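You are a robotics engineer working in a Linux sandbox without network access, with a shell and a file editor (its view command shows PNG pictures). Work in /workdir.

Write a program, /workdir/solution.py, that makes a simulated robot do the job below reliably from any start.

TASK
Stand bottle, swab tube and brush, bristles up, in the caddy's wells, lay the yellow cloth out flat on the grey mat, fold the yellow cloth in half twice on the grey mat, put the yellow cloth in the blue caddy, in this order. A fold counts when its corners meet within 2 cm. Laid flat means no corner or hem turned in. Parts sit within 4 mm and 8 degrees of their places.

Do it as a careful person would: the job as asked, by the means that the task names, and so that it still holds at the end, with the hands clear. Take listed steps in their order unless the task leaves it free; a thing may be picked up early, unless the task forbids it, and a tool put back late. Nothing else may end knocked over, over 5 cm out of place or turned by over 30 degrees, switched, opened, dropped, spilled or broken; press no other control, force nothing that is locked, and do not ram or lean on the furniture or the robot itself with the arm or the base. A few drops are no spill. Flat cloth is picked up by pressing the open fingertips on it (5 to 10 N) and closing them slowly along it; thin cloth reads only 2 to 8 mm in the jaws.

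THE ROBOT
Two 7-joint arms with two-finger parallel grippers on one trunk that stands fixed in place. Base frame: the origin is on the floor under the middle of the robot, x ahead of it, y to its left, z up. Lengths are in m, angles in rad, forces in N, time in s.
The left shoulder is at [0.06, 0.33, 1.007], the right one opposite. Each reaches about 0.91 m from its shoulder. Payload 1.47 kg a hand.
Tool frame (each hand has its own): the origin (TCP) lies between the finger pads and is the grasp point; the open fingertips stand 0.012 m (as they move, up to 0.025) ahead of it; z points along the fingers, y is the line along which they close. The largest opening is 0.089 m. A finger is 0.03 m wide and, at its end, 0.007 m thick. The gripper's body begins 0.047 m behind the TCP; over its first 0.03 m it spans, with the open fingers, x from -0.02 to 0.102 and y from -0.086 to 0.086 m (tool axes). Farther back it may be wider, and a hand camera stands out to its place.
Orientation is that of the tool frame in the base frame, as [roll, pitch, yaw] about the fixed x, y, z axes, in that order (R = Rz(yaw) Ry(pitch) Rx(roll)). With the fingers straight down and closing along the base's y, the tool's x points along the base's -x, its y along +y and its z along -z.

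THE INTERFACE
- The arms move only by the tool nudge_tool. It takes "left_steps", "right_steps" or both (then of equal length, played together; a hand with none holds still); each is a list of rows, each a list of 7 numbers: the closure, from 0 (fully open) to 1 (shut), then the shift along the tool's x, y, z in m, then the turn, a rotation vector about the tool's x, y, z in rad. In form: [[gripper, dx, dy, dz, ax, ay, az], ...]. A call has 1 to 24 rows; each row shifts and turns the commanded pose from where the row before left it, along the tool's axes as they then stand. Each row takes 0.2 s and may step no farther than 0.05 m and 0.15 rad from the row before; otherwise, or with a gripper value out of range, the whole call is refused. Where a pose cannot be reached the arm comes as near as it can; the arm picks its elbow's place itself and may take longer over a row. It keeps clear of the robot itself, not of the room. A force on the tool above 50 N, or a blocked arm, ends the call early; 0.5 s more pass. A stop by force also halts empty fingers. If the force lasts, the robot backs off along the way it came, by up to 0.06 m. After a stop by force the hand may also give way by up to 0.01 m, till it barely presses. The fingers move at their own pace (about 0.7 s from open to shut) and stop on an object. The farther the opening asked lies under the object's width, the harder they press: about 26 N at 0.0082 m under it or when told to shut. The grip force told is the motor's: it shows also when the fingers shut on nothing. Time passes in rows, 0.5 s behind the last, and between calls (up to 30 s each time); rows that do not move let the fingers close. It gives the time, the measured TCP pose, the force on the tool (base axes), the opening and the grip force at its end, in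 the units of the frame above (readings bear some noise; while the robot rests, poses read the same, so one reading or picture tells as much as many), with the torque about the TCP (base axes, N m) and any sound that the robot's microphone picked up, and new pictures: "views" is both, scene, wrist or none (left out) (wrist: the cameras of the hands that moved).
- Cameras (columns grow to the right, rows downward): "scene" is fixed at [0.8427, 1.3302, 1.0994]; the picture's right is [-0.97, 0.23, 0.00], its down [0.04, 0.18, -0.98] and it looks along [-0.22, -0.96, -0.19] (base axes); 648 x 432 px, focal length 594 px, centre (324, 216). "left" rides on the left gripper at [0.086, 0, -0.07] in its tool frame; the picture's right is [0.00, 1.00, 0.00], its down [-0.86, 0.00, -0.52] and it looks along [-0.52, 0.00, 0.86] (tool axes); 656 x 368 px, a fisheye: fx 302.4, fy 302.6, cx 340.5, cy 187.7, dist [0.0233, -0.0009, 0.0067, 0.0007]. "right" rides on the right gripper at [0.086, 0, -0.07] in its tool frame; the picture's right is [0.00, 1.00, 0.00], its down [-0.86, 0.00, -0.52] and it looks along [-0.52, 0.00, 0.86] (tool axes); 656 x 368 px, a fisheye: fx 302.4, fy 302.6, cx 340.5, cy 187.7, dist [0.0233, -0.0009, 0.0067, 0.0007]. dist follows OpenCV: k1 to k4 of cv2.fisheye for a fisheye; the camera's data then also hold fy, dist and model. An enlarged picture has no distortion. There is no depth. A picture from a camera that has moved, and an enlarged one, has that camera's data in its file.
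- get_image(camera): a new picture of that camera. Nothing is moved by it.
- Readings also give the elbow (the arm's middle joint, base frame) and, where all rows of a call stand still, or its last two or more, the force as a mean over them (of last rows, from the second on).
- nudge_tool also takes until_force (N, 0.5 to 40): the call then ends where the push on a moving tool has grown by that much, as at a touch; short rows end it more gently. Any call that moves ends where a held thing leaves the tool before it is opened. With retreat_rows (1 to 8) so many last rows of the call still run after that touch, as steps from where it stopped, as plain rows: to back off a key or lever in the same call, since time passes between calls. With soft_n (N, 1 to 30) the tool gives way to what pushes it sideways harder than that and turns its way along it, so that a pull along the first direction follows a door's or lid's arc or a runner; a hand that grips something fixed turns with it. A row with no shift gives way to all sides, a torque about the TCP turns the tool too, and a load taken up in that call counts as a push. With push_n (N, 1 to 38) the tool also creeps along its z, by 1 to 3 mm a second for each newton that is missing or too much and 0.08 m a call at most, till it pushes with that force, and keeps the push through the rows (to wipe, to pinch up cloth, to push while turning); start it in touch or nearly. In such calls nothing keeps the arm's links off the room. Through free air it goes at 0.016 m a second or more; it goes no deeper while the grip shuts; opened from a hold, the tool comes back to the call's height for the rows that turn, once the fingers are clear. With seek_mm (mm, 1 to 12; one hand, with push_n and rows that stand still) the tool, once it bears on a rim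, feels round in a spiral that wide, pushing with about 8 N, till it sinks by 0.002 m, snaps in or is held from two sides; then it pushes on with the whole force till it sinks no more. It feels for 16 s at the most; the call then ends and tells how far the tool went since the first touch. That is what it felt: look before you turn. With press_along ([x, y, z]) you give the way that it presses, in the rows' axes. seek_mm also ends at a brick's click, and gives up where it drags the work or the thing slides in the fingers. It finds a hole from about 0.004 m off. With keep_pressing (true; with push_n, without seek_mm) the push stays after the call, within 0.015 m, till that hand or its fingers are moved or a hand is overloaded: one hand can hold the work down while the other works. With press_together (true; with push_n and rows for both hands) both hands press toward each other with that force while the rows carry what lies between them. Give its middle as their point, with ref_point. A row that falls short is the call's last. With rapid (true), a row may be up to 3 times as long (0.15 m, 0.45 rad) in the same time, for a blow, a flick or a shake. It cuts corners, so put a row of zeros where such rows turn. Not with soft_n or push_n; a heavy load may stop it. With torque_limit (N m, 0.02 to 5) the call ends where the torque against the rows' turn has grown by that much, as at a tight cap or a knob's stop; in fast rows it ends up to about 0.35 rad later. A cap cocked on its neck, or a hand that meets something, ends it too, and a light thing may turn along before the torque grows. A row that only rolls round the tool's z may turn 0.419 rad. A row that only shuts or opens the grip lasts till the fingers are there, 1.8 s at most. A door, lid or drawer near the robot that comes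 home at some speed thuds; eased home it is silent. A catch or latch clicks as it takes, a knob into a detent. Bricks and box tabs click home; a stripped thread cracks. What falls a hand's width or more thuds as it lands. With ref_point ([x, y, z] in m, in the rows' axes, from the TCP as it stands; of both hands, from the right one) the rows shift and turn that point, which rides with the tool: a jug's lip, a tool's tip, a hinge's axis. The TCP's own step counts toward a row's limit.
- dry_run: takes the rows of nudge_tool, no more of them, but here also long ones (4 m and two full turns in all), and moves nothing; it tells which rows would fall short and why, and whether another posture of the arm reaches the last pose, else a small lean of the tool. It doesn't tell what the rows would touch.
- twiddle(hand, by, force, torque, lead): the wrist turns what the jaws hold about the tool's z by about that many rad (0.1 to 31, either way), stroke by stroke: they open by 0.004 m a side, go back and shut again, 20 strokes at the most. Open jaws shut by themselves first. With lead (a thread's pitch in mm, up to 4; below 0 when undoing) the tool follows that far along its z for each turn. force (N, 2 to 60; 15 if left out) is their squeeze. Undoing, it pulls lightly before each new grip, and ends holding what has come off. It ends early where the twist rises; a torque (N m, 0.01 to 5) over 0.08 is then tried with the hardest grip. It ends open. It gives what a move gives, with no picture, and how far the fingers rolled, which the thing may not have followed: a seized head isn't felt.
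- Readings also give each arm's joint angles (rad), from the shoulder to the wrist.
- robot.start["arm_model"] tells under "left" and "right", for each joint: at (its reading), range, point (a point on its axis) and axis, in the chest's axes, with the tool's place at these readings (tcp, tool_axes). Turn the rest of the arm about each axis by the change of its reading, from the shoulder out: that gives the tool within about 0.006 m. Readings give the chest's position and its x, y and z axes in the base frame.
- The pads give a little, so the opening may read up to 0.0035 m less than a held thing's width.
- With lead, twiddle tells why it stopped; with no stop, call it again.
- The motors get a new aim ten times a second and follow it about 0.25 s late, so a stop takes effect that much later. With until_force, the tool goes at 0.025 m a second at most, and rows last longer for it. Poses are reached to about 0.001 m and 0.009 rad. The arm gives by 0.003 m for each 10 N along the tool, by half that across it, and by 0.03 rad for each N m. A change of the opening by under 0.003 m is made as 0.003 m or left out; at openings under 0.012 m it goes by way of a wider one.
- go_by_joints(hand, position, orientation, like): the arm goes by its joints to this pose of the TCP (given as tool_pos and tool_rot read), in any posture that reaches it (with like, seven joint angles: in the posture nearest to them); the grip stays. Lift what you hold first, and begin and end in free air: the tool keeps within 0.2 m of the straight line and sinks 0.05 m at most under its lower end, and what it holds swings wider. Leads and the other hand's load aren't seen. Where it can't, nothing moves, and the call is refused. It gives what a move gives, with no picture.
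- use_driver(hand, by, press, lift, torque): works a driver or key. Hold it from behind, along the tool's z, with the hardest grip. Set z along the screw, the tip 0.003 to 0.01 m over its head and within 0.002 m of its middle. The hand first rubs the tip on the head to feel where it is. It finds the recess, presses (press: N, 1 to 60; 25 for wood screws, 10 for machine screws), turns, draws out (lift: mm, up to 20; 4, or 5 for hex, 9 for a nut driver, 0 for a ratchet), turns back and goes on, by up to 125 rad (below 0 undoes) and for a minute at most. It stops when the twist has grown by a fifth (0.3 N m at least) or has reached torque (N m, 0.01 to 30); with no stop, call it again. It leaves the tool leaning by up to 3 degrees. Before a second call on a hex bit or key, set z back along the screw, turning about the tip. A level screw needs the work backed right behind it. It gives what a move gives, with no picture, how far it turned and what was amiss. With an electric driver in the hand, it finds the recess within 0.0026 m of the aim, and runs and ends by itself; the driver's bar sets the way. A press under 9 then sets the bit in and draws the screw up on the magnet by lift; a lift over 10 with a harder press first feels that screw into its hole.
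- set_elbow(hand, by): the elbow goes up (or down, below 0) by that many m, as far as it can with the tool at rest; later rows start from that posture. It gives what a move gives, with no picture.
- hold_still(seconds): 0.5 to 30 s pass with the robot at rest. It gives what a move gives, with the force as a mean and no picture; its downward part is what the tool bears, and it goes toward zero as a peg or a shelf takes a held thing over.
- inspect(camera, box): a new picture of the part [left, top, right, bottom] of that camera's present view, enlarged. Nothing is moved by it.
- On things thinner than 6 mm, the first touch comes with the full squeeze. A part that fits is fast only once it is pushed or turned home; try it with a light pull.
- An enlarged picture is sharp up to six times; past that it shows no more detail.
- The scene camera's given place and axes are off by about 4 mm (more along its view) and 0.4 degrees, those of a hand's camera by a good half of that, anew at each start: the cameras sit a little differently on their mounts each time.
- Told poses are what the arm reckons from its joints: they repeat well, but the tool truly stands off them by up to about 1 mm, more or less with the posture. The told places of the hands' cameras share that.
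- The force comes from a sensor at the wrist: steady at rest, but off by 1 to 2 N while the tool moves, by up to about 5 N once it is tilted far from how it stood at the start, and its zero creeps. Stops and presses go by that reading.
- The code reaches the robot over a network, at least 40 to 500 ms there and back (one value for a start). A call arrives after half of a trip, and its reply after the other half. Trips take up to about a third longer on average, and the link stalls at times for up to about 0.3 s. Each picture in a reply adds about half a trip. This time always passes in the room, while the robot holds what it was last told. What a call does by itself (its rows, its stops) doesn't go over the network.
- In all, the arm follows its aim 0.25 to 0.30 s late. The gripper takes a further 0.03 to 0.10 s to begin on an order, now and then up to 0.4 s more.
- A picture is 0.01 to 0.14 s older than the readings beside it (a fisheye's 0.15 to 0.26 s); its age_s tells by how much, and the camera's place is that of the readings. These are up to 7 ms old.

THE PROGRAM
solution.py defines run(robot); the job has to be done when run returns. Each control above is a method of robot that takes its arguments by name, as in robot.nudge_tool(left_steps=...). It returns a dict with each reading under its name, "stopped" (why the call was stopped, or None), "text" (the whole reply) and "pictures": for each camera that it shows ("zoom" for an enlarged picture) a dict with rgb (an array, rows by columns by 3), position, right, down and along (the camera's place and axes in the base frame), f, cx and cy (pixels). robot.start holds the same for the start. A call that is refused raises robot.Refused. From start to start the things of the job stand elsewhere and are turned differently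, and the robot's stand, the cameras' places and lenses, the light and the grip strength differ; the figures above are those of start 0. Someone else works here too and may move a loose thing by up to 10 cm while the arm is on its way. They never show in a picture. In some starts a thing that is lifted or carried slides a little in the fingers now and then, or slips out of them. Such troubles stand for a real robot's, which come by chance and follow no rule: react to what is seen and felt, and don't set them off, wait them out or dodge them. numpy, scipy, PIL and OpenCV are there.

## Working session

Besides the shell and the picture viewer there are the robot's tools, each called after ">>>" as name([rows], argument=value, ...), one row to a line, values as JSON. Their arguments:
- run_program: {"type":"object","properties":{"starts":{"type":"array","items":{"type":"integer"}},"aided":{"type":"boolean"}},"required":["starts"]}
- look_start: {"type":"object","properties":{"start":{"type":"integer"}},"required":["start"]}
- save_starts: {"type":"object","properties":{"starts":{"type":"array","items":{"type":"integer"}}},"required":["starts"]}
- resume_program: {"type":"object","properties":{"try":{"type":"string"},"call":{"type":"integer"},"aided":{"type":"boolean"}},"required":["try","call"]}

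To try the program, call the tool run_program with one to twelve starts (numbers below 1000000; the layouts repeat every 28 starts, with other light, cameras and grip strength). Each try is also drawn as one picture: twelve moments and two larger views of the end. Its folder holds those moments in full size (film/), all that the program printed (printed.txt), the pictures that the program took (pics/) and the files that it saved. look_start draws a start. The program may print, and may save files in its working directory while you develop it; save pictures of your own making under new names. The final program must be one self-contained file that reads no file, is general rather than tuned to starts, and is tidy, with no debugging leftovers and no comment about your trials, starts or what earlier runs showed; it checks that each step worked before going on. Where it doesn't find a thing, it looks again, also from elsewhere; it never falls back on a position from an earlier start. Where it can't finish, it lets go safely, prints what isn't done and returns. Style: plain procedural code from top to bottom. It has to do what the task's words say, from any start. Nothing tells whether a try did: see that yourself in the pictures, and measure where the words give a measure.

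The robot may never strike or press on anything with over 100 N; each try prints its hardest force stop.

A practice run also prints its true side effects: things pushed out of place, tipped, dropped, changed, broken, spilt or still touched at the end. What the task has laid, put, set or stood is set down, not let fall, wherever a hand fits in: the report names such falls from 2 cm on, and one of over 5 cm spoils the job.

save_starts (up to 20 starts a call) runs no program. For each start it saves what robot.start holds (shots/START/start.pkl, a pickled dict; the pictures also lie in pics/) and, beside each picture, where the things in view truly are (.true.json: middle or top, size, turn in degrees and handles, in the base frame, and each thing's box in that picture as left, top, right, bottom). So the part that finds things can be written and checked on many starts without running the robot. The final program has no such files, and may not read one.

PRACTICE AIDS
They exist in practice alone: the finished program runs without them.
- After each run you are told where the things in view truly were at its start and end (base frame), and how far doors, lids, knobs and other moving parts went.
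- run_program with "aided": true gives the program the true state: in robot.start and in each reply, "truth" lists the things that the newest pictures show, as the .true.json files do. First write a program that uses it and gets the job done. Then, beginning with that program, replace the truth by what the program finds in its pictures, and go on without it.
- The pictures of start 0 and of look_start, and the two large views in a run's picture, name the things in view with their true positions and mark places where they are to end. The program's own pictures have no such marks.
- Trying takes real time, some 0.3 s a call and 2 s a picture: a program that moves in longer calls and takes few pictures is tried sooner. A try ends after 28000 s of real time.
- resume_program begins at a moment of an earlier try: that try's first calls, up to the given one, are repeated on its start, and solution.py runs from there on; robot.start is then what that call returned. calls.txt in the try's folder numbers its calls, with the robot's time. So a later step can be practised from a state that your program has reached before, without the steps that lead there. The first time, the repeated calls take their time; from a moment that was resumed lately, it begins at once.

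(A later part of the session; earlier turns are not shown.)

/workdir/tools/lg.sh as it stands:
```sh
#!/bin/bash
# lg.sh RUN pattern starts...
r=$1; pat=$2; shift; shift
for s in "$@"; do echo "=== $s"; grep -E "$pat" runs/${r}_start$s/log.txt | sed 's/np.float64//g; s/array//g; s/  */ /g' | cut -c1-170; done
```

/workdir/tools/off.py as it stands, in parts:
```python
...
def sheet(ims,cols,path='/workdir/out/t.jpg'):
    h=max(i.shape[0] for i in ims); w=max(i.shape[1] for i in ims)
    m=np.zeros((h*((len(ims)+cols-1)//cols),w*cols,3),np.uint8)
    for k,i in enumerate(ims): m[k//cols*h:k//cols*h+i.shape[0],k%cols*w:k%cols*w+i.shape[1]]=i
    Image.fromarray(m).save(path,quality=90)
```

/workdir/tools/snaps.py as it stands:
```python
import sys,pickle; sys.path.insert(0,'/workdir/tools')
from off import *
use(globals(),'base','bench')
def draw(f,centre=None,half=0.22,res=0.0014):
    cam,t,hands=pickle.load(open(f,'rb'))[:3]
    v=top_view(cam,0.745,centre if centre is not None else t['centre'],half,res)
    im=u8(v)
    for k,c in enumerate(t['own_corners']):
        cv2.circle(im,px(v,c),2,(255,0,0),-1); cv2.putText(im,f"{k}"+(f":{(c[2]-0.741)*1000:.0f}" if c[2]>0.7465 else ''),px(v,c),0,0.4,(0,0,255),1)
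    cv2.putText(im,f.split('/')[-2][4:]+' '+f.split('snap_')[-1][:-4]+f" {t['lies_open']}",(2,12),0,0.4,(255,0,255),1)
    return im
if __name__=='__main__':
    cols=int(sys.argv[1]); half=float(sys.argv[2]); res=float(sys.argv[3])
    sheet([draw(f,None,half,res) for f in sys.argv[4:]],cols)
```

>>> run_program(starts=[4,32,60,9,37,65,14,42,5,26,27,11], aided=true)

```text
start 4: the program ran to its end; ended at 330 s after 126 calls; force stops 0; side effects: none; picture: runs/048_start4/film.png
truly, at the start (base frame, m): flux cleaner bottle middle [0.729, 0.504, 0.79], turned -151.0 degrees; swab tube middle [0.619, 0.492, 0.784], turned -99.0 degrees; flux brush middle [0.56, 0.463, 0.747], turned -179.0 degrees; yellow cloth middle [0.768, 0.396, 0.759], its own corners [[0.775, 0.434, 0.741], [0.858, 0.356, 0.741], [0.829, 0.346, 0.753], [0.631, 0.418, 0.741]], 32% lying open; grey mat top [0.71, 0.08, 0.742], turned -90.0 degrees; blue caddy top [0.647, -0.24, 0.744], turned -90.0 degrees; blue caddy middle [0.675, -0.24, 0.76], turned -90.0 degrees
truly, at the end (base frame, m): flux cleaner bottle middle [0.729, 0.504, 0.79], turned -151.0 degrees; swab tube middle [0.619, 0.492, 0.784], turned -99.0 degrees; flux brush middle [0.56, 0.463, 0.747], turned -179.0 degrees; yellow cloth middle [0.715, 0.125, 0.748], its own corners [[0.621, -0.045, 0.743], [0.719, 0.133, 0.745], [0.756, 0.326, 0.756], [0.733, 0.112, 0.743]], 46% lying open; grey mat top [0.71, 0.08, 0.742], turned -90.0 degrees; blue caddy top [0.647, -0.24, 0.744], turned -90.0 degrees; blue caddy middle [0.675, -0.24, 0.76], turned -90.0 degrees
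TROUBLE dev limit

start 32: the program ran to its end; ended at 283 s after 110 calls; force stops 0; side effects: none; picture: runs/048_start32/film.png
truly, at the start (base frame, m): flux cleaner bottle middle [0.729, 0.504, 0.79], turned -151.0 degrees; swab tube middle [0.619, 0.492, 0.784], turned -99.0 degrees; flux brush middle [0.56, 0.463, 0.747], turned -179.0 degrees; yellow cloth middle [0.768, 0.396, 0.759], its own corners [[0.775, 0.434, 0.741], [0.858, 0.356, 0.741], [0.829, 0.346, 0.753], [0.631, 0.418, 0.741]], 32% lying open; grey mat top [0.71, 0.08, 0.742], turned -90.0 degrees; blue caddy top [0.647, -0.24, 0.744], turned -90.0 degrees; blue caddy middle [0.675, -0.24, 0.76], turned -90.0 degrees
truly, at the end (base frame, m): flux cleaner bottle middle [0.729, 0.504, 0.79], turned -151.0 degrees; swab tube middle [0.619, 0.492, 0.784], turned -99.0 degrees; flux brush middle [0.56, 0.463, 0.747], turned -179.0 degrees; yellow cloth middle [0.728, 0.165, 0.752], its own corners [[0.677, 0.111, 0.77], [0.759, 0.039, 0.743], [0.711, 0.084, 0.781], [0.738, 0.278, 0.741]], 31% lying open; grey mat top [0.71, 0.08, 0.742], turned -90.0 degrees; blue caddy top [0.647, -0.24, 0.744], turned -90.0 degrees; blue caddy middle [0.675, -0.24, 0.76], turned -90.0 degrees
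TROUBLE dev limit

start 60: the program ran to its end; ended at 297 s after 115 calls; force stops 0; side effects: none; picture: runs/048_start60/film.png
truly, at the start (base frame, m): flux cleaner bottle middle [0.729, 0.504, 0.79], turned -151.0 degrees; swab tube middle [0.619, 0.492, 0.784], turned -99.0 degrees; flux brush middle [0.56, 0.463, 0.747], turned -179.0 degrees; yellow cloth middle [0.768, 0.396, 0.759], its own corners [[0.775, 0.434, 0.741], [0.858, 0.356, 0.741], [0.829, 0.346, 0.753], [0.631, 0.418, 0.741]], 32% lying open; grey mat top [0.71, 0.08, 0.742], turned -90.0 degrees; blue caddy top [0.647, -0.24, 0.744], turned -90.0 degrees; blue caddy middle [0.675, -0.24, 0.76], turned -90.0 degrees
truly, at the end (base frame, m): flux cleaner bottle middle [0.729, 0.504, 0.79], turned -151.0 degrees; swab tube middle [0.619, 0.492, 0.784], turned -99.0 degrees; flux brush middle [0.56, 0.463, 0.747], turned -179.0 degrees; yellow cloth middle [0.679, 0.08, 0.746], its own corners [[0.529, 0.176, 0.768], [0.558, -0.053, 0.743], [0.842, -0.05, 0.749], [0.775, 0.215, 0.761]], 89% lying open; grey mat top [0.71, 0.08, 0.742], turned -90.0 degrees; blue caddy top [0.647, -0.24, 0.744], turned -90.0 degrees; blue caddy middle [0.675, -0.24, 0.76], turned -90.0 degrees
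TROUBLE dev limit

start 9: the program ran to its end; ended at 233 s after 109 calls; force stops 0; side effects: none; picture: runs/048_start9/film.png
truly, at the start (base frame, m): flux cleaner bottle middle [0.569, 0.391, 0.79], turned -27.0 degrees; swab tube middle [0.647, 0.572, 0.784], turned 139.0 degrees; flux brush middle [0.547, 0.562, 0.747], turned 166.0 degrees; yellow cloth middle [0.757, 0.437, 0.757], its own corners [[0.787, 0.457, 0.741], [0.84, 0.391, 0.741], [0.821, 0.367, 0.744], [0.612, 0.475, 0.741]], 32% lying open; grey mat top [0.71, 0.13, 0.742], turned -90.0 degrees; blue caddy top [0.647, -0.19, 0.744], turned -90.0 degrees
truly, at the end (base frame, m): flux cleaner bottle middle [0.569, 0.391, 0.79], turned -27.0 degrees; swab tube middle [0.647, 0.572, 0.784], turned 139.0 degrees; flux brush middle [0.547, 0.562, 0.747], turned 166.0 degrees; yellow cloth middle [0.626, -0.195, 0.748], its own corners [[0.689, -0.124, 0.755], [0.686, -0.114, 0.756], [0.686, -0.117, 0.761], [0.689, -0.125, 0.745]], 26% lying open; grey mat top [0.71, 0.13, 0.742], turned -90.0 degrees; blue caddy top [0.647, -0.19, 0.744], turned -90.0 degrees; blue caddy middle [0.675, -0.19, 0.76], turned -90.0 degrees

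start 37: the program ran to its end; ended at 333 s after 138 calls; force stops 0; side effects: none; picture: runs/048_start37/film.png
truly, at the start (base frame, m): flux cleaner bottle middle [0.569, 0.391, 0.79], turned -27.0 degrees; swab tube middle [0.647, 0.572, 0.784], turned 139.0 degrees; flux brush middle [0.547, 0.562, 0.747], turned 166.0 degrees; yellow cloth middle [0.757, 0.437, 0.757], its own corners [[0.787, 0.457, 0.741], [0.84, 0.391, 0.741], [0.821, 0.367, 0.744], [0.612, 0.475, 0.741]], 32% lying open; grey mat top [0.71, 0.13, 0.742], turned -90.0 degrees; blue caddy top [0.647, -0.19, 0.744], turned -90.0 degrees
truly, at the end (base frame, m): flux cleaner bottle middle [0.569, 0.391, 0.79], turned -27.0 degrees; swab tube middle [0.647, 0.572, 0.784], turned 139.0 degrees; flux brush middle [0.547, 0.562, 0.747], turned 166.0 degrees; yellow cloth middle [0.75, 0.157, 0.754], its own corners [[0.671, 0.044, 0.746], [0.861, 0.088, 0.757], [0.724, 0.311, 0.756], [0.654, 0.229, 0.766]], 50% lying open; grey mat top [0.71, 0.13, 0.742], turned -90.0 degrees; blue caddy top [0.647, -0.19, 0.744], turned -90.0 degrees; blue caddy middle [0.675, -0.19, 0.76], turned -90.0 degrees
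TROUBLE dev limit

start 65: the program ran to its end; ended at 248 s after 109 calls; force stops 0; side effects: none; picture: runs/048_start65/film.png
truly, at the start (base frame, m): flux cleaner bottle middle [0.569, 0.391, 0.79], turned -27.0 degrees; swab tube middle [0.647, 0.572, 0.784], turned 139.0 degrees; flux brush middle [0.547, 0.562, 0.747], turned 166.0 degrees; yellow cloth middle [0.757, 0.437, 0.757], its own corners [[0.787, 0.457, 0.741], [0.84, 0.391, 0.741], [0.821, 0.367, 0.744], [0.612, 0.475, 0.741]], 32% lying open; grey mat top [0.71, 0.13, 0.742], turned -90.0 degrees; blue caddy top [0.647, -0.19, 0.744], turned -90.0 degrees; blue caddy middle [0.675, -0.19, 0.76], turned -90.0 degrees
truly, at the end (base frame, m): flux cleaner bottle middle [0.569, 0.391, 0.79], turned -27.0 degrees; swab tube middle [0.647, 0.572, 0.784], turned 139.0 degrees; flux brush middle [0.547, 0.562, 0.747], turned 166.0 degrees; yellow cloth middle [0.622, -0.188, 0.75], its own corners [[0.685, -0.113, 0.756], [0.677, -0.102, 0.754], [0.681, -0.116, 0.758], [0.669, -0.13, 0.75]], 26% lying open; grey mat top [0.71, 0.13, 0.742], turned -90.0 degrees; blue caddy top [0.647, -0.19, 0.744], turned -90.0 degrees; blue caddy middle [0.675, -0.19, 0.76], turned -90.0 degrees

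start 14: the program ran to its end; ended at 255 s after 111 calls; force stops 0; side effects: none; picture: runs/048_start14/film.png
truly, at the start (base frame, m): flux cleaner bottle middle [0.519, 0.319, 0.79], turned 158.0 degrees; swab tube middle [0.658, 0.567, 0.784], turned -93.0 degrees; flux brush middle [0.543, 0.458, 0.747], turned -168.0 degrees; yellow cloth middle [0.798, 0.386, 0.759], its own corners [[0.826, 0.408, 0.741], [0.85, 0.289, 0.741], [0.862, 0.322, 0.741], [0.657, 0.437, 0.741]], 33% lying open; grey mat top [0.71, 0.08, 0.742], turned -90.0 degrees; blue caddy top [0.647, -0.24, 0.744], turned -90.0 degrees
truly, at the end (base frame, m): flux cleaner bottle middle [0.519, 0.319, 0.79], turned 158.0 degrees; swab tube middle [0.658, 0.567, 0.784], turned -93.0 degrees; flux brush middle [0.543, 0.458, 0.747], turned -168.0 degrees; yellow cloth middle [0.628, -0.242, 0.748], its own corners [[0.696, -0.17, 0.747], [0.692, -0.162, 0.746], [0.689, -0.17, 0.75], [0.694, -0.173, 0.745]], 27% lying open; grey mat top [0.71, 0.08, 0.742], turned -90.0 degrees; blue caddy top [0.647, -0.24, 0.744], turned -90.0 degrees; blue caddy middle [0.675, -0.24, 0.76], turned -90.0 degrees

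start 42: the program ran to its end; ended at 233 s after 111 calls; force stops 0; side effects: none; picture: runs/048_start42/film.png
truly, at the start (base frame, m): flux cleaner bottle middle [0.519, 0.319, 0.79], turned 158.0 degrees; swab tube middle [0.658, 0.567, 0.784], turned -93.0 degrees; flux brush middle [0.543, 0.458, 0.747], turned -168.0 degrees; yellow cloth middle [0.798, 0.386, 0.759], its own corners [[0.826, 0.408, 0.741], [0.85, 0.289, 0.741], [0.862, 0.322, 0.741], [0.657, 0.437, 0.741]], 33% lying open; grey mat top [0.71, 0.08, 0.742], turned -90.0 degrees; blue caddy top [0.647, -0.24, 0.744], turned -90.0 degrees; blue caddy middle [0.675, -0.24, 0.76], turned -90.0 degrees
truly, at the end (base frame, m): flux cleaner bottle middle [0.519, 0.319, 0.79], turned 158.0 degrees; swab tube middle [0.658, 0.567, 0.784], turned -93.0 degrees; flux brush middle [0.543, 0.458, 0.747], turned -168.0 degrees; yellow cloth middle [0.638, -0.235, 0.749], its own corners [[0.712, -0.163, 0.75], [0.704, -0.16, 0.752], [0.706, -0.19, 0.764], [0.709, -0.163, 0.745]], 27% lying open; grey mat top [0.71, 0.08, 0.742], turned -90.0 degrees; blue caddy top [0.647, -0.24, 0.744], turned -90.0 degrees; blue caddy middle [0.675, -0.24, 0.76], turned -90.0 degrees

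start 5: the program ran to its end; ended at 296 s after 121 calls; force stops 0; side effects: none; picture: runs/048_start5/film.png
truly, at the start (base frame, m): flux cleaner bottle middle [0.588, 0.319, 0.79], turned -92.0 degrees; swab tube middle [0.53, 0.367, 0.784], turned 91.0 degrees; flux brush middle [0.529, 0.479, 0.747], turned 174.0 degrees; yellow cloth middle [0.767, 0.403, 0.759], its own corners [[0.784, 0.443, 0.741], [0.841, 0.381, 0.757], [0.837, 0.345, 0.767], [0.653, 0.42, 0.741]], 29% lying open; grey mat top [0.71, 0.08, 0.742], turned -90.0 degrees; blue caddy top [0.647, -0.24, 0.744], turned -90.0 degrees; blue caddy middle [0.675, -0.24, 0.76], turned -90.0 degrees
truly, at the end (base frame, m): flux cleaner bottle middle [0.588, 0.319, 0.79], turned -92.0 degrees; swab tube middle [0.53, 0.367, 0.784], turned 91.0 degrees; flux brush middle [0.529, 0.479, 0.747], turned 174.0 degrees; yellow cloth middle [0.711, 0.079, 0.746], its own corners [[0.856, 0.198, 0.749], [0.838, -0.054, 0.743], [0.561, -0.056, 0.748], [0.601, 0.215, 0.743]], 93% lying open; grey mat top [0.71, 0.08, 0.742], turned -90.0 degrees; blue caddy top [0.647, -0.24, 0.744], turned -90.0 degrees; blue caddy middle [0.675, -0.24, 0.76], turned -90.0 degrees
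TROUBLE dev limit

start 26: the program ran to its end; ended at 354 s after 139 calls; force stops 0; side effects: none; picture: runs/048_start26/film.png
truly, at the start (base frame, m): flux cleaner bottle middle [0.568, 0.313, 0.79], turned 82.0 degrees; swab tube middle [0.747, 0.508, 0.784], turned -48.0 degrees; flux brush middle [0.543, 0.429, 0.747], turned -174.0 degrees; yellow cloth middle [0.723, 0.397, 0.756], its own corners [[0.773, 0.429, 0.741], [0.76, 0.319, 0.748], [0.754, 0.293, 0.741], [0.608, 0.445, 0.741]], 36% lying open; grey mat top [0.71, 0.08, 0.742], turned -90.0 degrees; blue caddy top [0.647, -0.24, 0.744], turned -90.0 degrees
truly, at the end (base frame, m): flux cleaner bottle middle [0.568, 0.313, 0.79], turned 82.0 degrees; swab tube middle [0.747, 0.508, 0.784], turned -48.0 degrees; flux brush middle [0.531, 0.496, 0.748], turned -174.0 degrees; yellow cloth middle [0.702, 0.182, 0.752], its own corners [[0.724, 0.213, 0.743], [0.707, 0.044, 0.763], [0.618, 0.065, 0.743], [0.678, 0.229, 0.743]], 47% lying open; grey mat top [0.71, 0.08, 0.742], turned -90.0 degrees; blue caddy top [0.647, -0.24, 0.744], turned -90.0 degrees; blue caddy middle [0.675, -0.24, 0.76], turned -90.0 degrees
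TROUBLE dev limit

start 27: the program ran to its end; ended at 240 s after 108 calls; force stops 0; side effects: none; picture: runs/048_start27/film.png
truly, at the start (base frame, m): flux cleaner bottle middle [0.534, 0.367, 0.79], turned -95.0 degrees; swab tube middle [0.728, 0.575, 0.784], turned 118.0 degrees; flux brush middle [0.532, 0.481, 0.747], turned -180.0 degrees; yellow cloth middle [0.762, 0.438, 0.76], its own corners [[0.78, 0.469, 0.741], [0.833, 0.387, 0.741], [0.82, 0.386, 0.777], [0.636, 0.482, 0.741]], 26% lying open; grey mat top [0.71, 0.13, 0.742], turned -90.0 degrees; blue caddy top [0.647, -0.19, 0.744], turned -90.0 degrees; blue caddy middle [0.675, -0.19, 0.76], turned -90.0 degrees
truly, at the end (base frame, m): flux cleaner bottle middle [0.534, 0.367, 0.79], turned -95.0 degrees; swab tube middle [0.728, 0.575, 0.784], turned 118.0 degrees; flux brush middle [0.532, 0.481, 0.747], turned -180.0 degrees; yellow cloth middle [0.625, -0.195, 0.749], its own corners [[0.689, -0.12, 0.752], [0.688, -0.115, 0.754], [0.693, -0.13, 0.759], [0.688, -0.124, 0.75]], 26% lying open; grey mat top [0.71, 0.13, 0.742], turned -90.0 degrees; blue caddy top [0.647, -0.19, 0.744], turned -90.0 degrees; blue caddy middle [0.675, -0.19, 0.76], turned -90.0 degrees

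start 11: the program ran to its end; ended at 310 s after 110 calls; force stops 0; side effects: none; picture: runs/048_start11/film.png
truly, at the start (base frame, m): flux cleaner bottle middle [0.548, 0.312, 0.79], turned 16.0 degrees; swab tube middle [0.701, 0.574, 0.784], turned -40.0 degrees; flux brush middle [0.544, 0.473, 0.747], turned 171.0 degrees; yellow cloth middle [0.774, 0.381, 0.759], its own corners [[0.803, 0.418, 0.741], [0.856, 0.328, 0.741], [0.83, 0.313, 0.746], [0.647, 0.42, 0.741]], 29% lying open; grey mat top [0.71, 0.08, 0.742], turned -90.0 degrees; blue caddy top [0.647, -0.24, 0.744], turned -90.0 degrees; blue caddy middle [0.675, -0.24, 0.76], turned -90.0 degrees
truly, at the end (base frame, m): flux cleaner bottle middle [0.548, 0.312, 0.79], turned 16.0 degrees; swab tube middle [0.701, 0.574, 0.784], turned -40.0 degrees; flux brush middle [0.544, 0.473, 0.747], turned 171.0 degrees; yellow cloth middle [0.706, 0.221, 0.754], its own corners [[0.574, 0.221, 0.743], [0.723, 0.3, 0.741], [0.636, 0.147, 0.749], [0.715, 0.224, 0.752]], 29% lying open; grey mat top [0.71, 0.08, 0.742], turned -90.0 degrees; blue caddy top [0.647, -0.24, 0.744], turned -90.0 degrees; blue caddy middle [0.675, -0.24, 0.76], turned -90.0 degrees
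TROUBLE dev limit
```

```bash
cd /workdir; for s in 4 32 60 9 37 65 14 42 5 26 27 11; do f=runs/047_start$s/log.txt; head -1 $f | sed "s/'//g; s/h: 0.018, limit: 260, F: 7, gap: 0.012, //"; awk '/ridge/{p=1} p' $f | grep -E "@..o|@folded|@nipped|pinched|folded\?|\] lifted" | sed 's/open [0-9.]* //; s/stop=.*w=/w=/; s/ F=.*//' | tr -d "'" | cut -c1-150; done
```

```text
head: cannot open 'runs/047_start4/log.txt' for reading: No such file or directory
awk: fatal: cannot open file `runs/047_start4/log.txt' for reading: No such file or directory
head: cannot open 'runs/047_start32/log.txt' for reading: No such file or directory
awk: fatal: cannot open file `runs/047_start32/log.txt' for reading: No such file or directory
head: cannot open 'runs/047_start60/log.txt' for reading: No such file or directory
awk: fatal: cannot open file `runs/047_start60/log.txt' for reading: No such file or directory
head: cannot open 'runs/047_start9/log.txt' for reading: No such file or directory
awk: fatal: cannot open file `runs/047_start9/log.txt' for reading: No such file or directory
head: cannot open 'runs/047_start37/log.txt' for reading: No such file or directory
awk: fatal: cannot open file `runs/047_start37/log.txt' for reading: No such file or directory
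head: cannot open 'runs/047_start65/log.txt' for reading: No such file or directory
awk: fatal: cannot open file `runs/047_start65/log.txt' for reading: No such file or directory
head: cannot open 'runs/047_start14/log.txt' for reading: No such file or directory
awk: fatal: cannot open file `runs/047_start14/log.txt' for reading: No such file or directory
head: cannot open 'runs/047_start42/log.txt' for reading: No such file or directory
awk: fatal: cannot open file `runs/047_start42/log.txt' for reading: No such file or directory
head: cannot open 'runs/047_start5/log.txt' for reading: No such file or directory
awk: fatal: cannot open file `runs/047_start5/log.txt' for reading: No such file or directory
head: cannot open 'runs/047_start26/log.txt' for reading: No such file or directory
awk: fatal: cannot open file `runs/047_start26/log.txt' for reading: No such file or directory
head: cannot open 'runs/047_start27/log.txt' for reading: No such file or directory
awk: fatal: cannot open file `runs/047_start27/log.txt' for reading: No such file or directory
head: cannot open 'runs/047_start11/log.txt' for reading: No such file or directory
awk: fatal: cannot open file `runs/047_start11/log.txt' for reading: No such file or directory
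```

```bash
cd /workdir && cat > tools/f2.sh <<'E'
#!/bin/bash
r=$1; shift
for s in "$@"; do f=runs/${r}_start$s/log.txt; head -1 $f | sed "s/'//g; s/h: 0.018, limit: [0-9]*, F: 7, gap: 0.012, //"; awk '/ridge/{p=1} p' $f | grep -E "@..o|@folded|@nipped|@in tray|pinched|folded\?|\] lifted" | sed 's/open [0-9.]* //; s/stop=.*w=/w=/; s/ F=.*//' | tr -d "'" | cut -c1-150; done
E
chmod +x tools/f2.sh; tools/f2.sh 048 9 65 14 42 27; python3 tools/snaps.py 10 0.23 0.0024 $(for s in 4 32 60 37 5 26 11; do l=$(ls runs/048_start$s/snap_*.pkl | head -10); echo $l; done); tools/lg.sh 048 "first|kite|pair|pinched|FAIL|span|strokes" 4 32 60 37 5 26 11
```

```text
9 {t2: 0.0014, depth: 0.033, d: 0.06, t4: 0.0046, depth4: 0.022, turns: (0, -1.4, 1.4)}
  @05o top 0.76 [[723,272,20],[725,-19,11],[724,-22,3],[723,273,4]] {03: 16, 12: 9}
   folded? 1 [0.0016 0.002 ] 0.981
   pinched left 0.033 0.0068
[187.8] lifted w=0.0065 gf=12.5
  @folded top 0.762 [[726,273,11],[724,293,9],[720,290,17],[725,272,3]] {01: 20, 02: 19, 03: 8, 12: 9, 13: 22, 23: 23}
  @08o top 0.762 [[726,273,12],[724,293,9],[720,290,17],[725,272,3]] {01: 20, 02: 19, 03: 9, 12: 9, 13: 22, 23: 23}
   folded? 2 [0.005  0.0042] 0.972
   pinched right 0.022 0.0043
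  @nipped top 0.766 [[724,282,12],[721,301,10],[717,298,17],[723,281,3]] {01: 19, 02: 18, 03: 9, 12: 9, 13: 21, 23: 23}
  @in tray top 0.776 [[689,-124,15],[686,-114,16],[686,-117,21],[689,-125,5]] {01: 10, 02: 10, 03: 10, 12: 6, 13: 16, 23: 18}
  @09o top 0.764 [[689,-124,15],[686,-114,16],[686,-117,21],[689,-125,5]] {01: 10, 02: 10, 03: 10, 12: 6, 13: 16, 23: 18}
   folded? 2 [-0.0008  0.0008] 0.983
65 {t2: 0.0014, depth: 0.033, d: 0.074, t4: 0.0046, depth4: 0.04, turns: (0, -1.4, 1.4)}
  @05o top 0.766 [[724,273,26],[727,-19,12],[723,-21,9],[711,256,14]] {03: 25, 12: 5}
   folded? 1 [0.0041 0.0075] 0.968
   pinched left 0.033 0.0064
[199.0] lifted w=0.0060 gf=7.0
  @folded top 0.791 [[726,273,16],[721,299,3],[712,236,16],[711,257,13]] {01: 29, 02: 40, 03: 22, 12: 65, 13: 44, 23: 21}
  @08o top 0.791 [[726,273,16],[721,299,3],[712,236,16],[711,257,13]] {01: 29, 02: 40, 03: 22, 12: 65, 13: 44, 23: 21}
   folded? 2 [0.0108 0.0102] 0.951
   pinched right 0.04 0.0036
  @nipped top 0.79 [[723,290,14],[715,312,2],[710,247,13],[708,274,13]] {01: 26, 02: 45, 03: 22, 12: 66, 13: 40, 23: 27}
  @in tray top 0.795 [[685,-113,16],[677,-102,15],[681,-116,19],[669,-131,10]] {01: 14, 02: 6, 03: 25, 12: 15, 13: 30, 23: 21}
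  @09o top 0.77 [[685,-113,16],[677,-102,14],[681,-116,18],[669,-130,10]] {01: 14, 02: 5, 03: 24, 12: 15, 13: 29, 23: 20}
   folded? 2 [0.0048 0.0057] 0.929
14 {t2: 0.0024, depth: 0.033, d: 0.06, t4: 0.0046, depth4: 0.022, turns: (0, -1.4, 1.4)}
  @05o top 0.756 [[727,230,4],[729,-66,11],[725,-70,5],[714,226,3]] {03: 14, 12: 8}
   folded? 1 [0.001 0.004] 0.981
   pinched left 0.033 0.0064
[206.3] lifted w=0.0061 gf=5.5
  @folded top 0.781 [[728,226,6],[723,166,24],[715,164,30],[716,224,3]] {01: 63, 02: 68, 03: 13, 12: 10, 13: 62, 23: 66}
  @08o top 0.781 [[728,226,6],[723,166,24],[715,164,30],[716,224,3]] {01: 63, 02: 68, 03: 13, 12: 10, 13: 62, 23: 66}
   folded? 2 [ 0.008 -0.013] 0.959
   pinched right 0.022 0.0061
  @nipped top 0.78 [[724,236,5],[723,170,20],[715,166,29],[712,233,3]] {01: 68, 03: 13, 12: 13, 13: 66}
  @in tray top 0.772 [[696,-170,7],[692,-163,6],[689,-171,10],[694,-174,5]] {01: 8, 02: 8, 03: 5, 12: 9, 13: 11, 23: 8}
  @09o top 0.766 [[696,-170,7],[692,-162,6],[689,-170,10],[694,-173,5]] {01: 9, 02: 8, 03: 4, 12: 9, 13: 11, 23: 8}
   folded? 2 [0.0022 0.0037] 0.97
42 {t2: 0.0014, depth: 0.033, d: 0.06, t4: 0.0046, depth4: 0.03, turns: (0, -1.4, 1.4)}
  @05o top 0.756 [[726,230,6],[727,-65,10],[723,-69,6],[717,228,3]] {03: 10, 12: 7}
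   folded? 1 [-0.001 -0.   ] 0.981
   pinched left 0.033 0.0057
[189.3] lifted w=0.0057 gf=4.4
  @folded top 0.787 [[728,228,11],[717,230,20],[707,209,26],[721,226,3]] {01: 14, 02: 32, 03: 11, 12: 24, 13: 18, 23: 32}
  @08o top 0.787 [[728,228,11],[717,230,20],[707,209,26],[721,226,3]] {01: 14, 02: 32, 03: 11, 12: 24, 13: 18, 23: 32}
   folded? 2 [0.0008 0.0019] 0.979
   pinched right 0.03 0.0027
  @nipped top 0.786 [[726,241,10],[715,244,18],[710,218,25],[720,239,3]] {01: 14, 02: 32, 03: 9, 12: 27, 13: 17, 23: 32}
  @in tray top 0.773 [[712,-163,10],[704,-160,12],[706,-190,24],[709,-163,5]] {01: 9, 02: 31, 03: 6, 12: 32, 13: 9, 23: 33}
  @09o top 0.771 [[712,-163,10],[704,-160,12],[706,-190,24],[709,-163,5]] {01: 9, 02: 31, 03: 6, 12: 32, 13: 9, 23: 33}
   folded? 2 [-0.0017  0.003 ] 0.965
27 {t2: 0.0024, depth: 0.033, d: 0.06, t4: 0.0046, depth4: 0.03, turns: (0, 1.4, -1.4, 0.7)}
  @05o top 0.758 [[727,271,18],[729,-22,9],[725,-26,7],[722,267,13]] {03: 8, 12: 6}
   folded? 1 [0.001 0.002] 0.979
   pinched left 0.033 0.0062
[194.8] lifted w=0.0059 gf=15.3
  @folded top 0.759 [[728,268,5],[727,292,3],[721,289,12],[725,264,3]] {01: 24, 02: 23, 03: 5, 12: 11, 13: 28, 23: 27}
  @08o top 0.759 [[728,268,5],[727,292,3],[721,289,12],[725,264,3]] {01: 24, 02: 23, 03: 5, 12: 11, 13: 28, 23: 27}
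   folded? 2 [0.0059 0.009 ] 0.964
   pinched right 0.03 0.0035
  @nipped top 0.773 [[726,275,6],[726,294,4],[726,280,17],[723,272,4]] {01: 19, 02: 12, 03: 5, 12: 19, 13: 22, 23: 16}
  @in tray top 0.792 [[689,-122,13],[688,-116,14],[693,-131,19],[688,-125,10]] {01: 6, 02: 12, 03: 4, 12: 17, 13: 10, 23: 12}
  @09o top 0.765 [[689,-120,12],[688,-115,14],[693,-130,19],[688,-124,10]] {01: 5, 02: 13, 03: 5, 12: 17, 13: 10, 23: 12}
   folded? 2 [0.0036 0.0009] 0.952
=== 4
 first [0.629 0.4176] 3.7
 pinched left 0.036000000000000004 0.0027
 kite 0 []
 kite -1.4 []
 kite 1.4 []
 first [0.7677 0.3031] 4.5
 pinched left 0.036000000000000004 0.0084
 kite 0 []
 kite -1.4 []
 kite 1.4 []
 first [0.5874 0.1622] 1.1
 pinched left 0.036000000000000004 0.0021
 kite 0 []
 kite -1.4 []
 kite 1.4 []
 first [ 0.557 -0.0228] 6.4
 pinched left 0.036000000000000004 0.0021
 kite 0 []
 kite -1.4 []
 kite 1.4 []
=== 32
 first [0.6291 0.4149] 4.2
 pinched left 0.036000000000000004 0.0025
 kite 0 []
 kite -1.4 []
 kite 1.4 []
 first [0.6064 0.0755] 4.2
 pinched left 0.036000000000000004 0.0025
 kite 0 []
 kite -1.4 []
 kite 1.4 [(([0.6563, 0.0307]), 0.272, 1.6)]
 pinched right 0.036000000000000004 0.002
 span 0.259 pull 0.05
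 first [0.6486 0.0663] 5.3
 pinched left 0.036000000000000004 0.0032
 kite 0 []
 kite -1.4 []
 kite 1.4 []
=== 60
 first [0.6326 0.4135] 4.1
 pinched left 0.036000000000000004 0.0029
 kite 0 []
 kite -1.4 []
 kite 1.4 []
 first [0.6116 0.0699] 4.1
 pinched left 0.036000000000000004 0.004
 kite 0 []
 kite -1.4 []
 kite 1.4 []
 first [0.6412 0.0441] 7.8
 pinched left 0.036000000000000004 0.0
 pinched left 0.045 0.0029
 kite 0 []
 kite -1.4 [(([0.5843, 0.0944]), 0.248, 1.9)]
 pinched right 0.036000000000000004 0.0029
 span 0.248 pull 1.60
=== 37
 first [0.6123 0.4734] 3.1
 pinched left 0.036000000000000004 0.0024
 kite 0 [(([0.536 , 0.1803]), 0.256, 0.9)]
 pinched right 0.036000000000000004 0.0019
[58.1] DRAW FAILED stop=stopped in row 13 (right hand): the held thing left the tool; the comm | l p=[0.7043 0.2903 0.9625] w=0.0024 gf=22.2 F=[0.1, 0.1, 0.0] | r p=[0.61
 first [0.7152 0.0107] 0.6
 pinched left 0.036000000000000004 0.0027
 kite 0 []
 kite -1.4 [(([0.7946, 0.0806]), 0.266, 2.4)]
 pinched right 0.036000000000000004 0.0041
 span 0.254 pull 0.35
 first [0.5648 0.195 ] 1.0
 pinched left 0.036000000000000004 0.0019
 kite 0 []
 kite -1.4 []
 kite 1.4 []
 first [0.5769 0.1757] 5.4
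 pinched left 0.036000000000000004 0.0032
 kite 0 [(([0.5461, 0.168 ]), 0.255, 0.8)]
 pinched right 0.036000000000000004 0.0019
 span 0.255 pull 0.25
[323.2] DRAW FAILED stop=stopped in row 8 (right hand): the held thing left the tool; the comma | l p=[0.7113 0.2535 0.8894] w=0.0027 gf=9.1 F=[0.2, 0.5, 0.0] | r p=[ 0.7
=== 5
 first [0.6301 0.4256] 2.5
 pinched left 0.036000000000000004 0.0023
 kite 0 []
 kite 1.4 []
 kite -1.4 []
 kite 0.7 []
 first [0.7888 0.3091] 3.3
 pinched left 0.036000000000000004 0.0031
 kite 0 []
 kite 1.4 []
 kite -1.4 []
 kite 0.7 [(([0.6009, 0.1013]), 0.232, 1.7)]
 pinched right 0.036000000000000004 0.0016
 span 0.227 pull 2.30
 pair [0.5374 0.1861] [ 0.5611 -0.0532] 5.8 1.9 False
 pinched right 0.033 0.0016
 pinched left 0.033 0.002
 span 0.229 pull 2.80
=== 26
 first [0.5857 0.4585] 2.4
 pinched left 0.036000000000000004 0.0027
 kite 0 [(([0.592 , 0.1245]), 0.22, 1.0)]
 pinched right 0.036000000000000004 0.002
 span 0.227 pull 2.60
 pair [0.8366 0.2354] [ 0.8337 -0.0459] 1.6 5.2 True
 pinched right 0.033 0.0032
 pinched left 0.033 0.0013
[129.0] DRAW FAILED stop=stopped in row 3 (left hand): the held thing left the tool; the comman | l p=[0.6677 0.1889 1.118 ] w=0.0005 gf=0.0 F=[0.2, -0.3, -0.4] | r p=[ 0
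 first [0.6416 0.138 ] 6.7
 pinched left 0.036000000000000004 0.0032
 kite 0 []
 kite 1.4 []
 kite -1.4 []
 kite 0.7 []
 first [0.7485 0.3154] 6.6
 pinched left 0.036000000000000004 0.0025
 kite 0 []
 kite 1.4 []
 kite -1.4 []
 kite 0.7 []
=== 11
 first [0.7589 0.2894] 5.0
 pinched left 0.036000000000000004 0.0072
 kite 0 []
 kite 1.4 []
 kite -1.4 []
 kite 0.7 []
 first [0.6828 0.2971] 1.1
 pinched left 0.036000000000000004 0.002
 kite 0 [(([0.6203, 0.0517]), 0.265, 1.5)]
 pinched right 0.036000000000000004 0.004
 span 0.250 pull 2.50
 first [ 0.5447 -0.0435] 5.5
 pinched left 0.036000000000000004 0.0032
 kite 0 []
 kite 1.4 []
 kite -1.4 []
 kite 0.7 []
```

View /workdir/out/t.jpg

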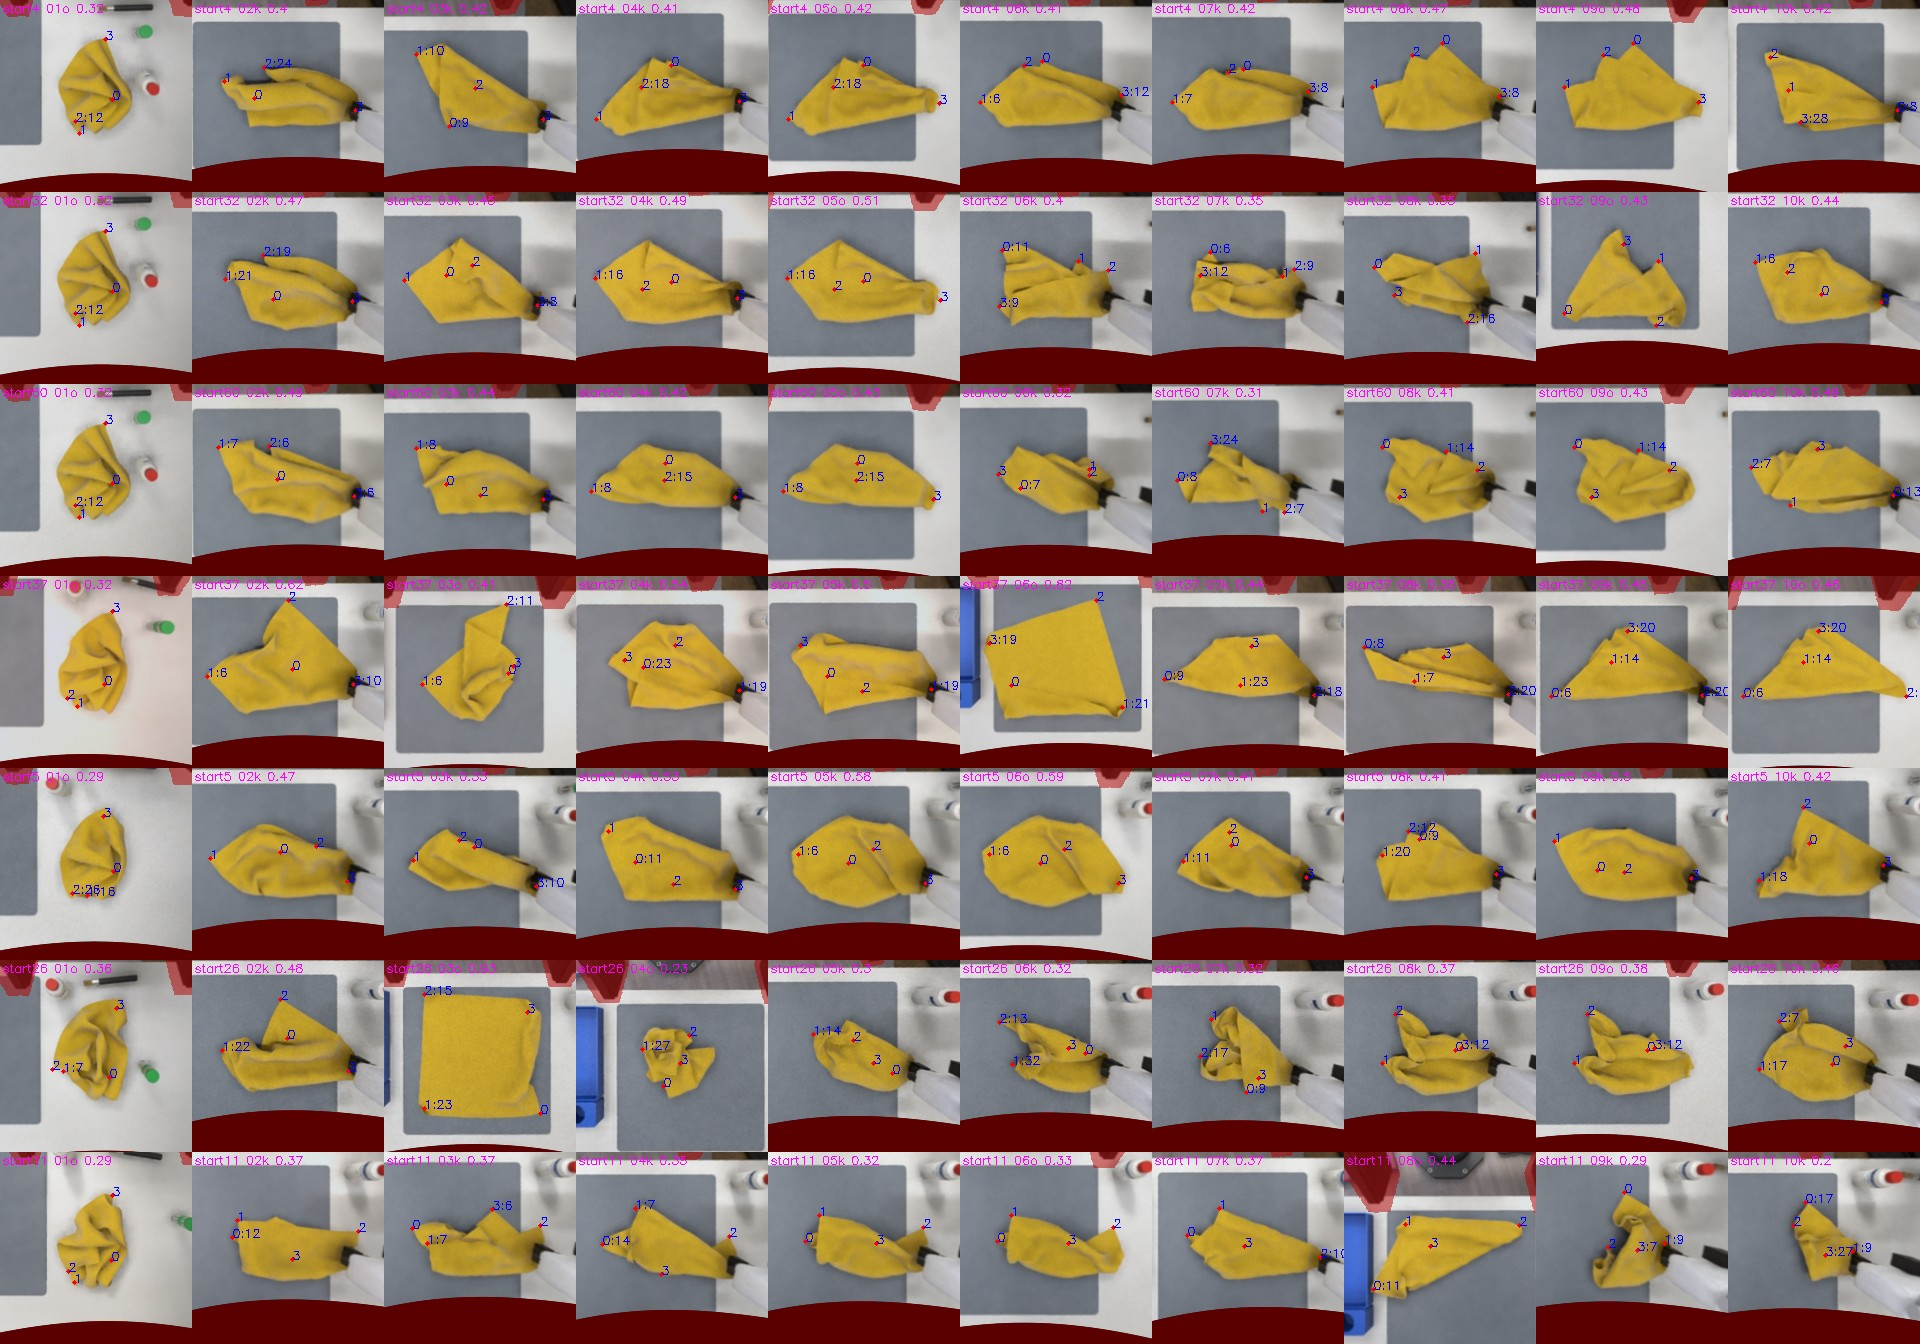

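```bash
cd /workdir && python3 - <<'E'
import sys,glob; sys.path.insert(0,'/workdir/tools')
from snaps import *
ims=[]
for s in (9,27,14,42,65):
    r=f'/workdir/runs/048_start{s}'
    sv=sorted(glob.glob(r+'/sv_*.png')); sn=sorted(glob.glob(r+'/snap_*.pkl'))
    ims+=[np.array(Image.open(f).convert('RGB').resize((390,260))) for f in sv]
    ims+=[draw(f,None,np.array([0.115,0.1725]),0.00089) for f in sn[-2:]]
sheet(ims,5)
E
tools/lg.sh 048 "@down|@lifted|@..s|sight" 9 27 14 42 65 | cut -c1-130
```

```text
=== 9
 @06s open 0.51 top 0.76 [[723,272,20],[725,-19,11],[724,-22,3],[723,273,4]] {'03': 16, '12': 9}
 sight left [ 0.7254 -0.0215] (([ 0.7219, -0.0218]), 4.1)
 @lifted open 0.44 top 0.826 [[723,270,20],[714,4,74],[707,5,60],[723,272,5]] {'03': 15, '12': 16}
 @07s open 0.26 top 0.863 [[724,270,20],[717,156,109],[711,157,94],[723,272,5]] {'03': 15, '12': 16}
 sight left [0.728 0.2788] (([0.7211, 0.2809]), 2.6)
 @down open 0.24 top 0.773 [[724,270,19],[717,215,25],[715,217,10],[723,272,3]] {'01': 56, '02': 55, '03': 16, '12': 15, '13': 61,
=== 27
 @06s open 0.51 top 0.758 [[727,271,18],[729,-22,9],[725,-26,7],[722,267,13]] {'03': 8, '12': 6}
 sight left [ 0.7318 -0.0269] (([ 0.7279, -0.0255]), 6.0)
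 @lifted open 0.44 top 0.827 [[726,266,19],[719,-1,75],[712,0,65],[722,261,14]] {'03': 8, '12': 12}
 @07s open 0.26 top 0.859 [[726,266,19],[725,153,110],[718,153,99],[722,261,14]] {'03': 8, '12': 13}
 sight left [0.7344 0.2738] (([0.7255, 0.2765]), 2.6)
 @down open 0.23 top 0.772 [[726,265,19],[721,210,22],[717,210,14],[722,262,14]] {'01': 55, '02': 56, '03': 7, '12': 9, '13': 53, 
=== 14
 @06s open 0.52 top 0.756 [[727,230,4],[729,-66,11],[725,-70,5],[714,226,3]] {'03': 14, '12': 8}
 sight left [ 0.7315 -0.0698] (([ 0.7258, -0.0719]), 6.2)
 @lifted open 0.45 top 0.823 [[728,226,4],[719,-37,83],[711,-33,76],[715,224,3]] {'03': 13, '12': 11}
 @07s open 0.25 top 0.86 [[728,226,4],[721,120,120],[714,125,108],[715,224,3]] {'03': 13, '12': 15}
 sight left [0.7297 0.2294] (([0.7261, 0.2223]), 2.1)
 @down open 0.24 top 0.782 [[727,224,16],[714,171,42],[703,169,33],[716,224,6]] {'01': 60, '02': 62, '03': 15, '12': 14, '13': 64,
=== 42
 @06s open 0.51 top 0.756 [[726,230,6],[727,-65,10],[723,-69,6],[717,228,3]] {'03': 10, '12': 7}
 sight left [ 0.7265 -0.065 ] (([ 0.7276, -0.0693]), 4.0)
 @lifted open 0.45 top 0.825 [[726,228,7],[718,-38,75],[713,-26,67],[718,226,3]] {'03': 9, '12': 15}
 @07s open 0.26 top 0.86 [[726,228,7],[710,111,109],[710,125,100],[718,226,3]] {'03': 9, '12': 17}
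 sight left [0.7273 0.2292] (([0.7255, 0.2288]), 2.4)
 @down open 0.26 top 0.778 [[727,227,14],[710,162,24],[708,175,16],[721,226,3]] {'01': 68, '02': 55, '03': 13, '12': 15, '13': 68,
=== 65
 @06s open 0.5 top 0.766 [[724,273,26],[727,-19,12],[723,-21,9],[711,256,14]] {'03': 25, '12': 5}
 sight left [ 0.7312 -0.0213] (([ 0.7261, -0.0216]), 1.9)
 @lifted open 0.44 top 0.822 [[724,272,26],[713,-5,66],[706,0,64],[711,256,14]] {'03': 24, '12': 9}
 @07s open 0.24 top 0.856 [[724,272,26],[726,158,113],[721,170,101],[711,256,14]] {'03': 24, '12': 18}
 sight left [0.7376 0.2835] (([0.7215, 0.2834]), 1.5)
 @down open 0.23 top 0.783 [[723,271,28],[709,209,30],[706,221,21],[710,256,14]] {'01': 64, '02': 53, '03': 24, '12': 15, '13': 50
```

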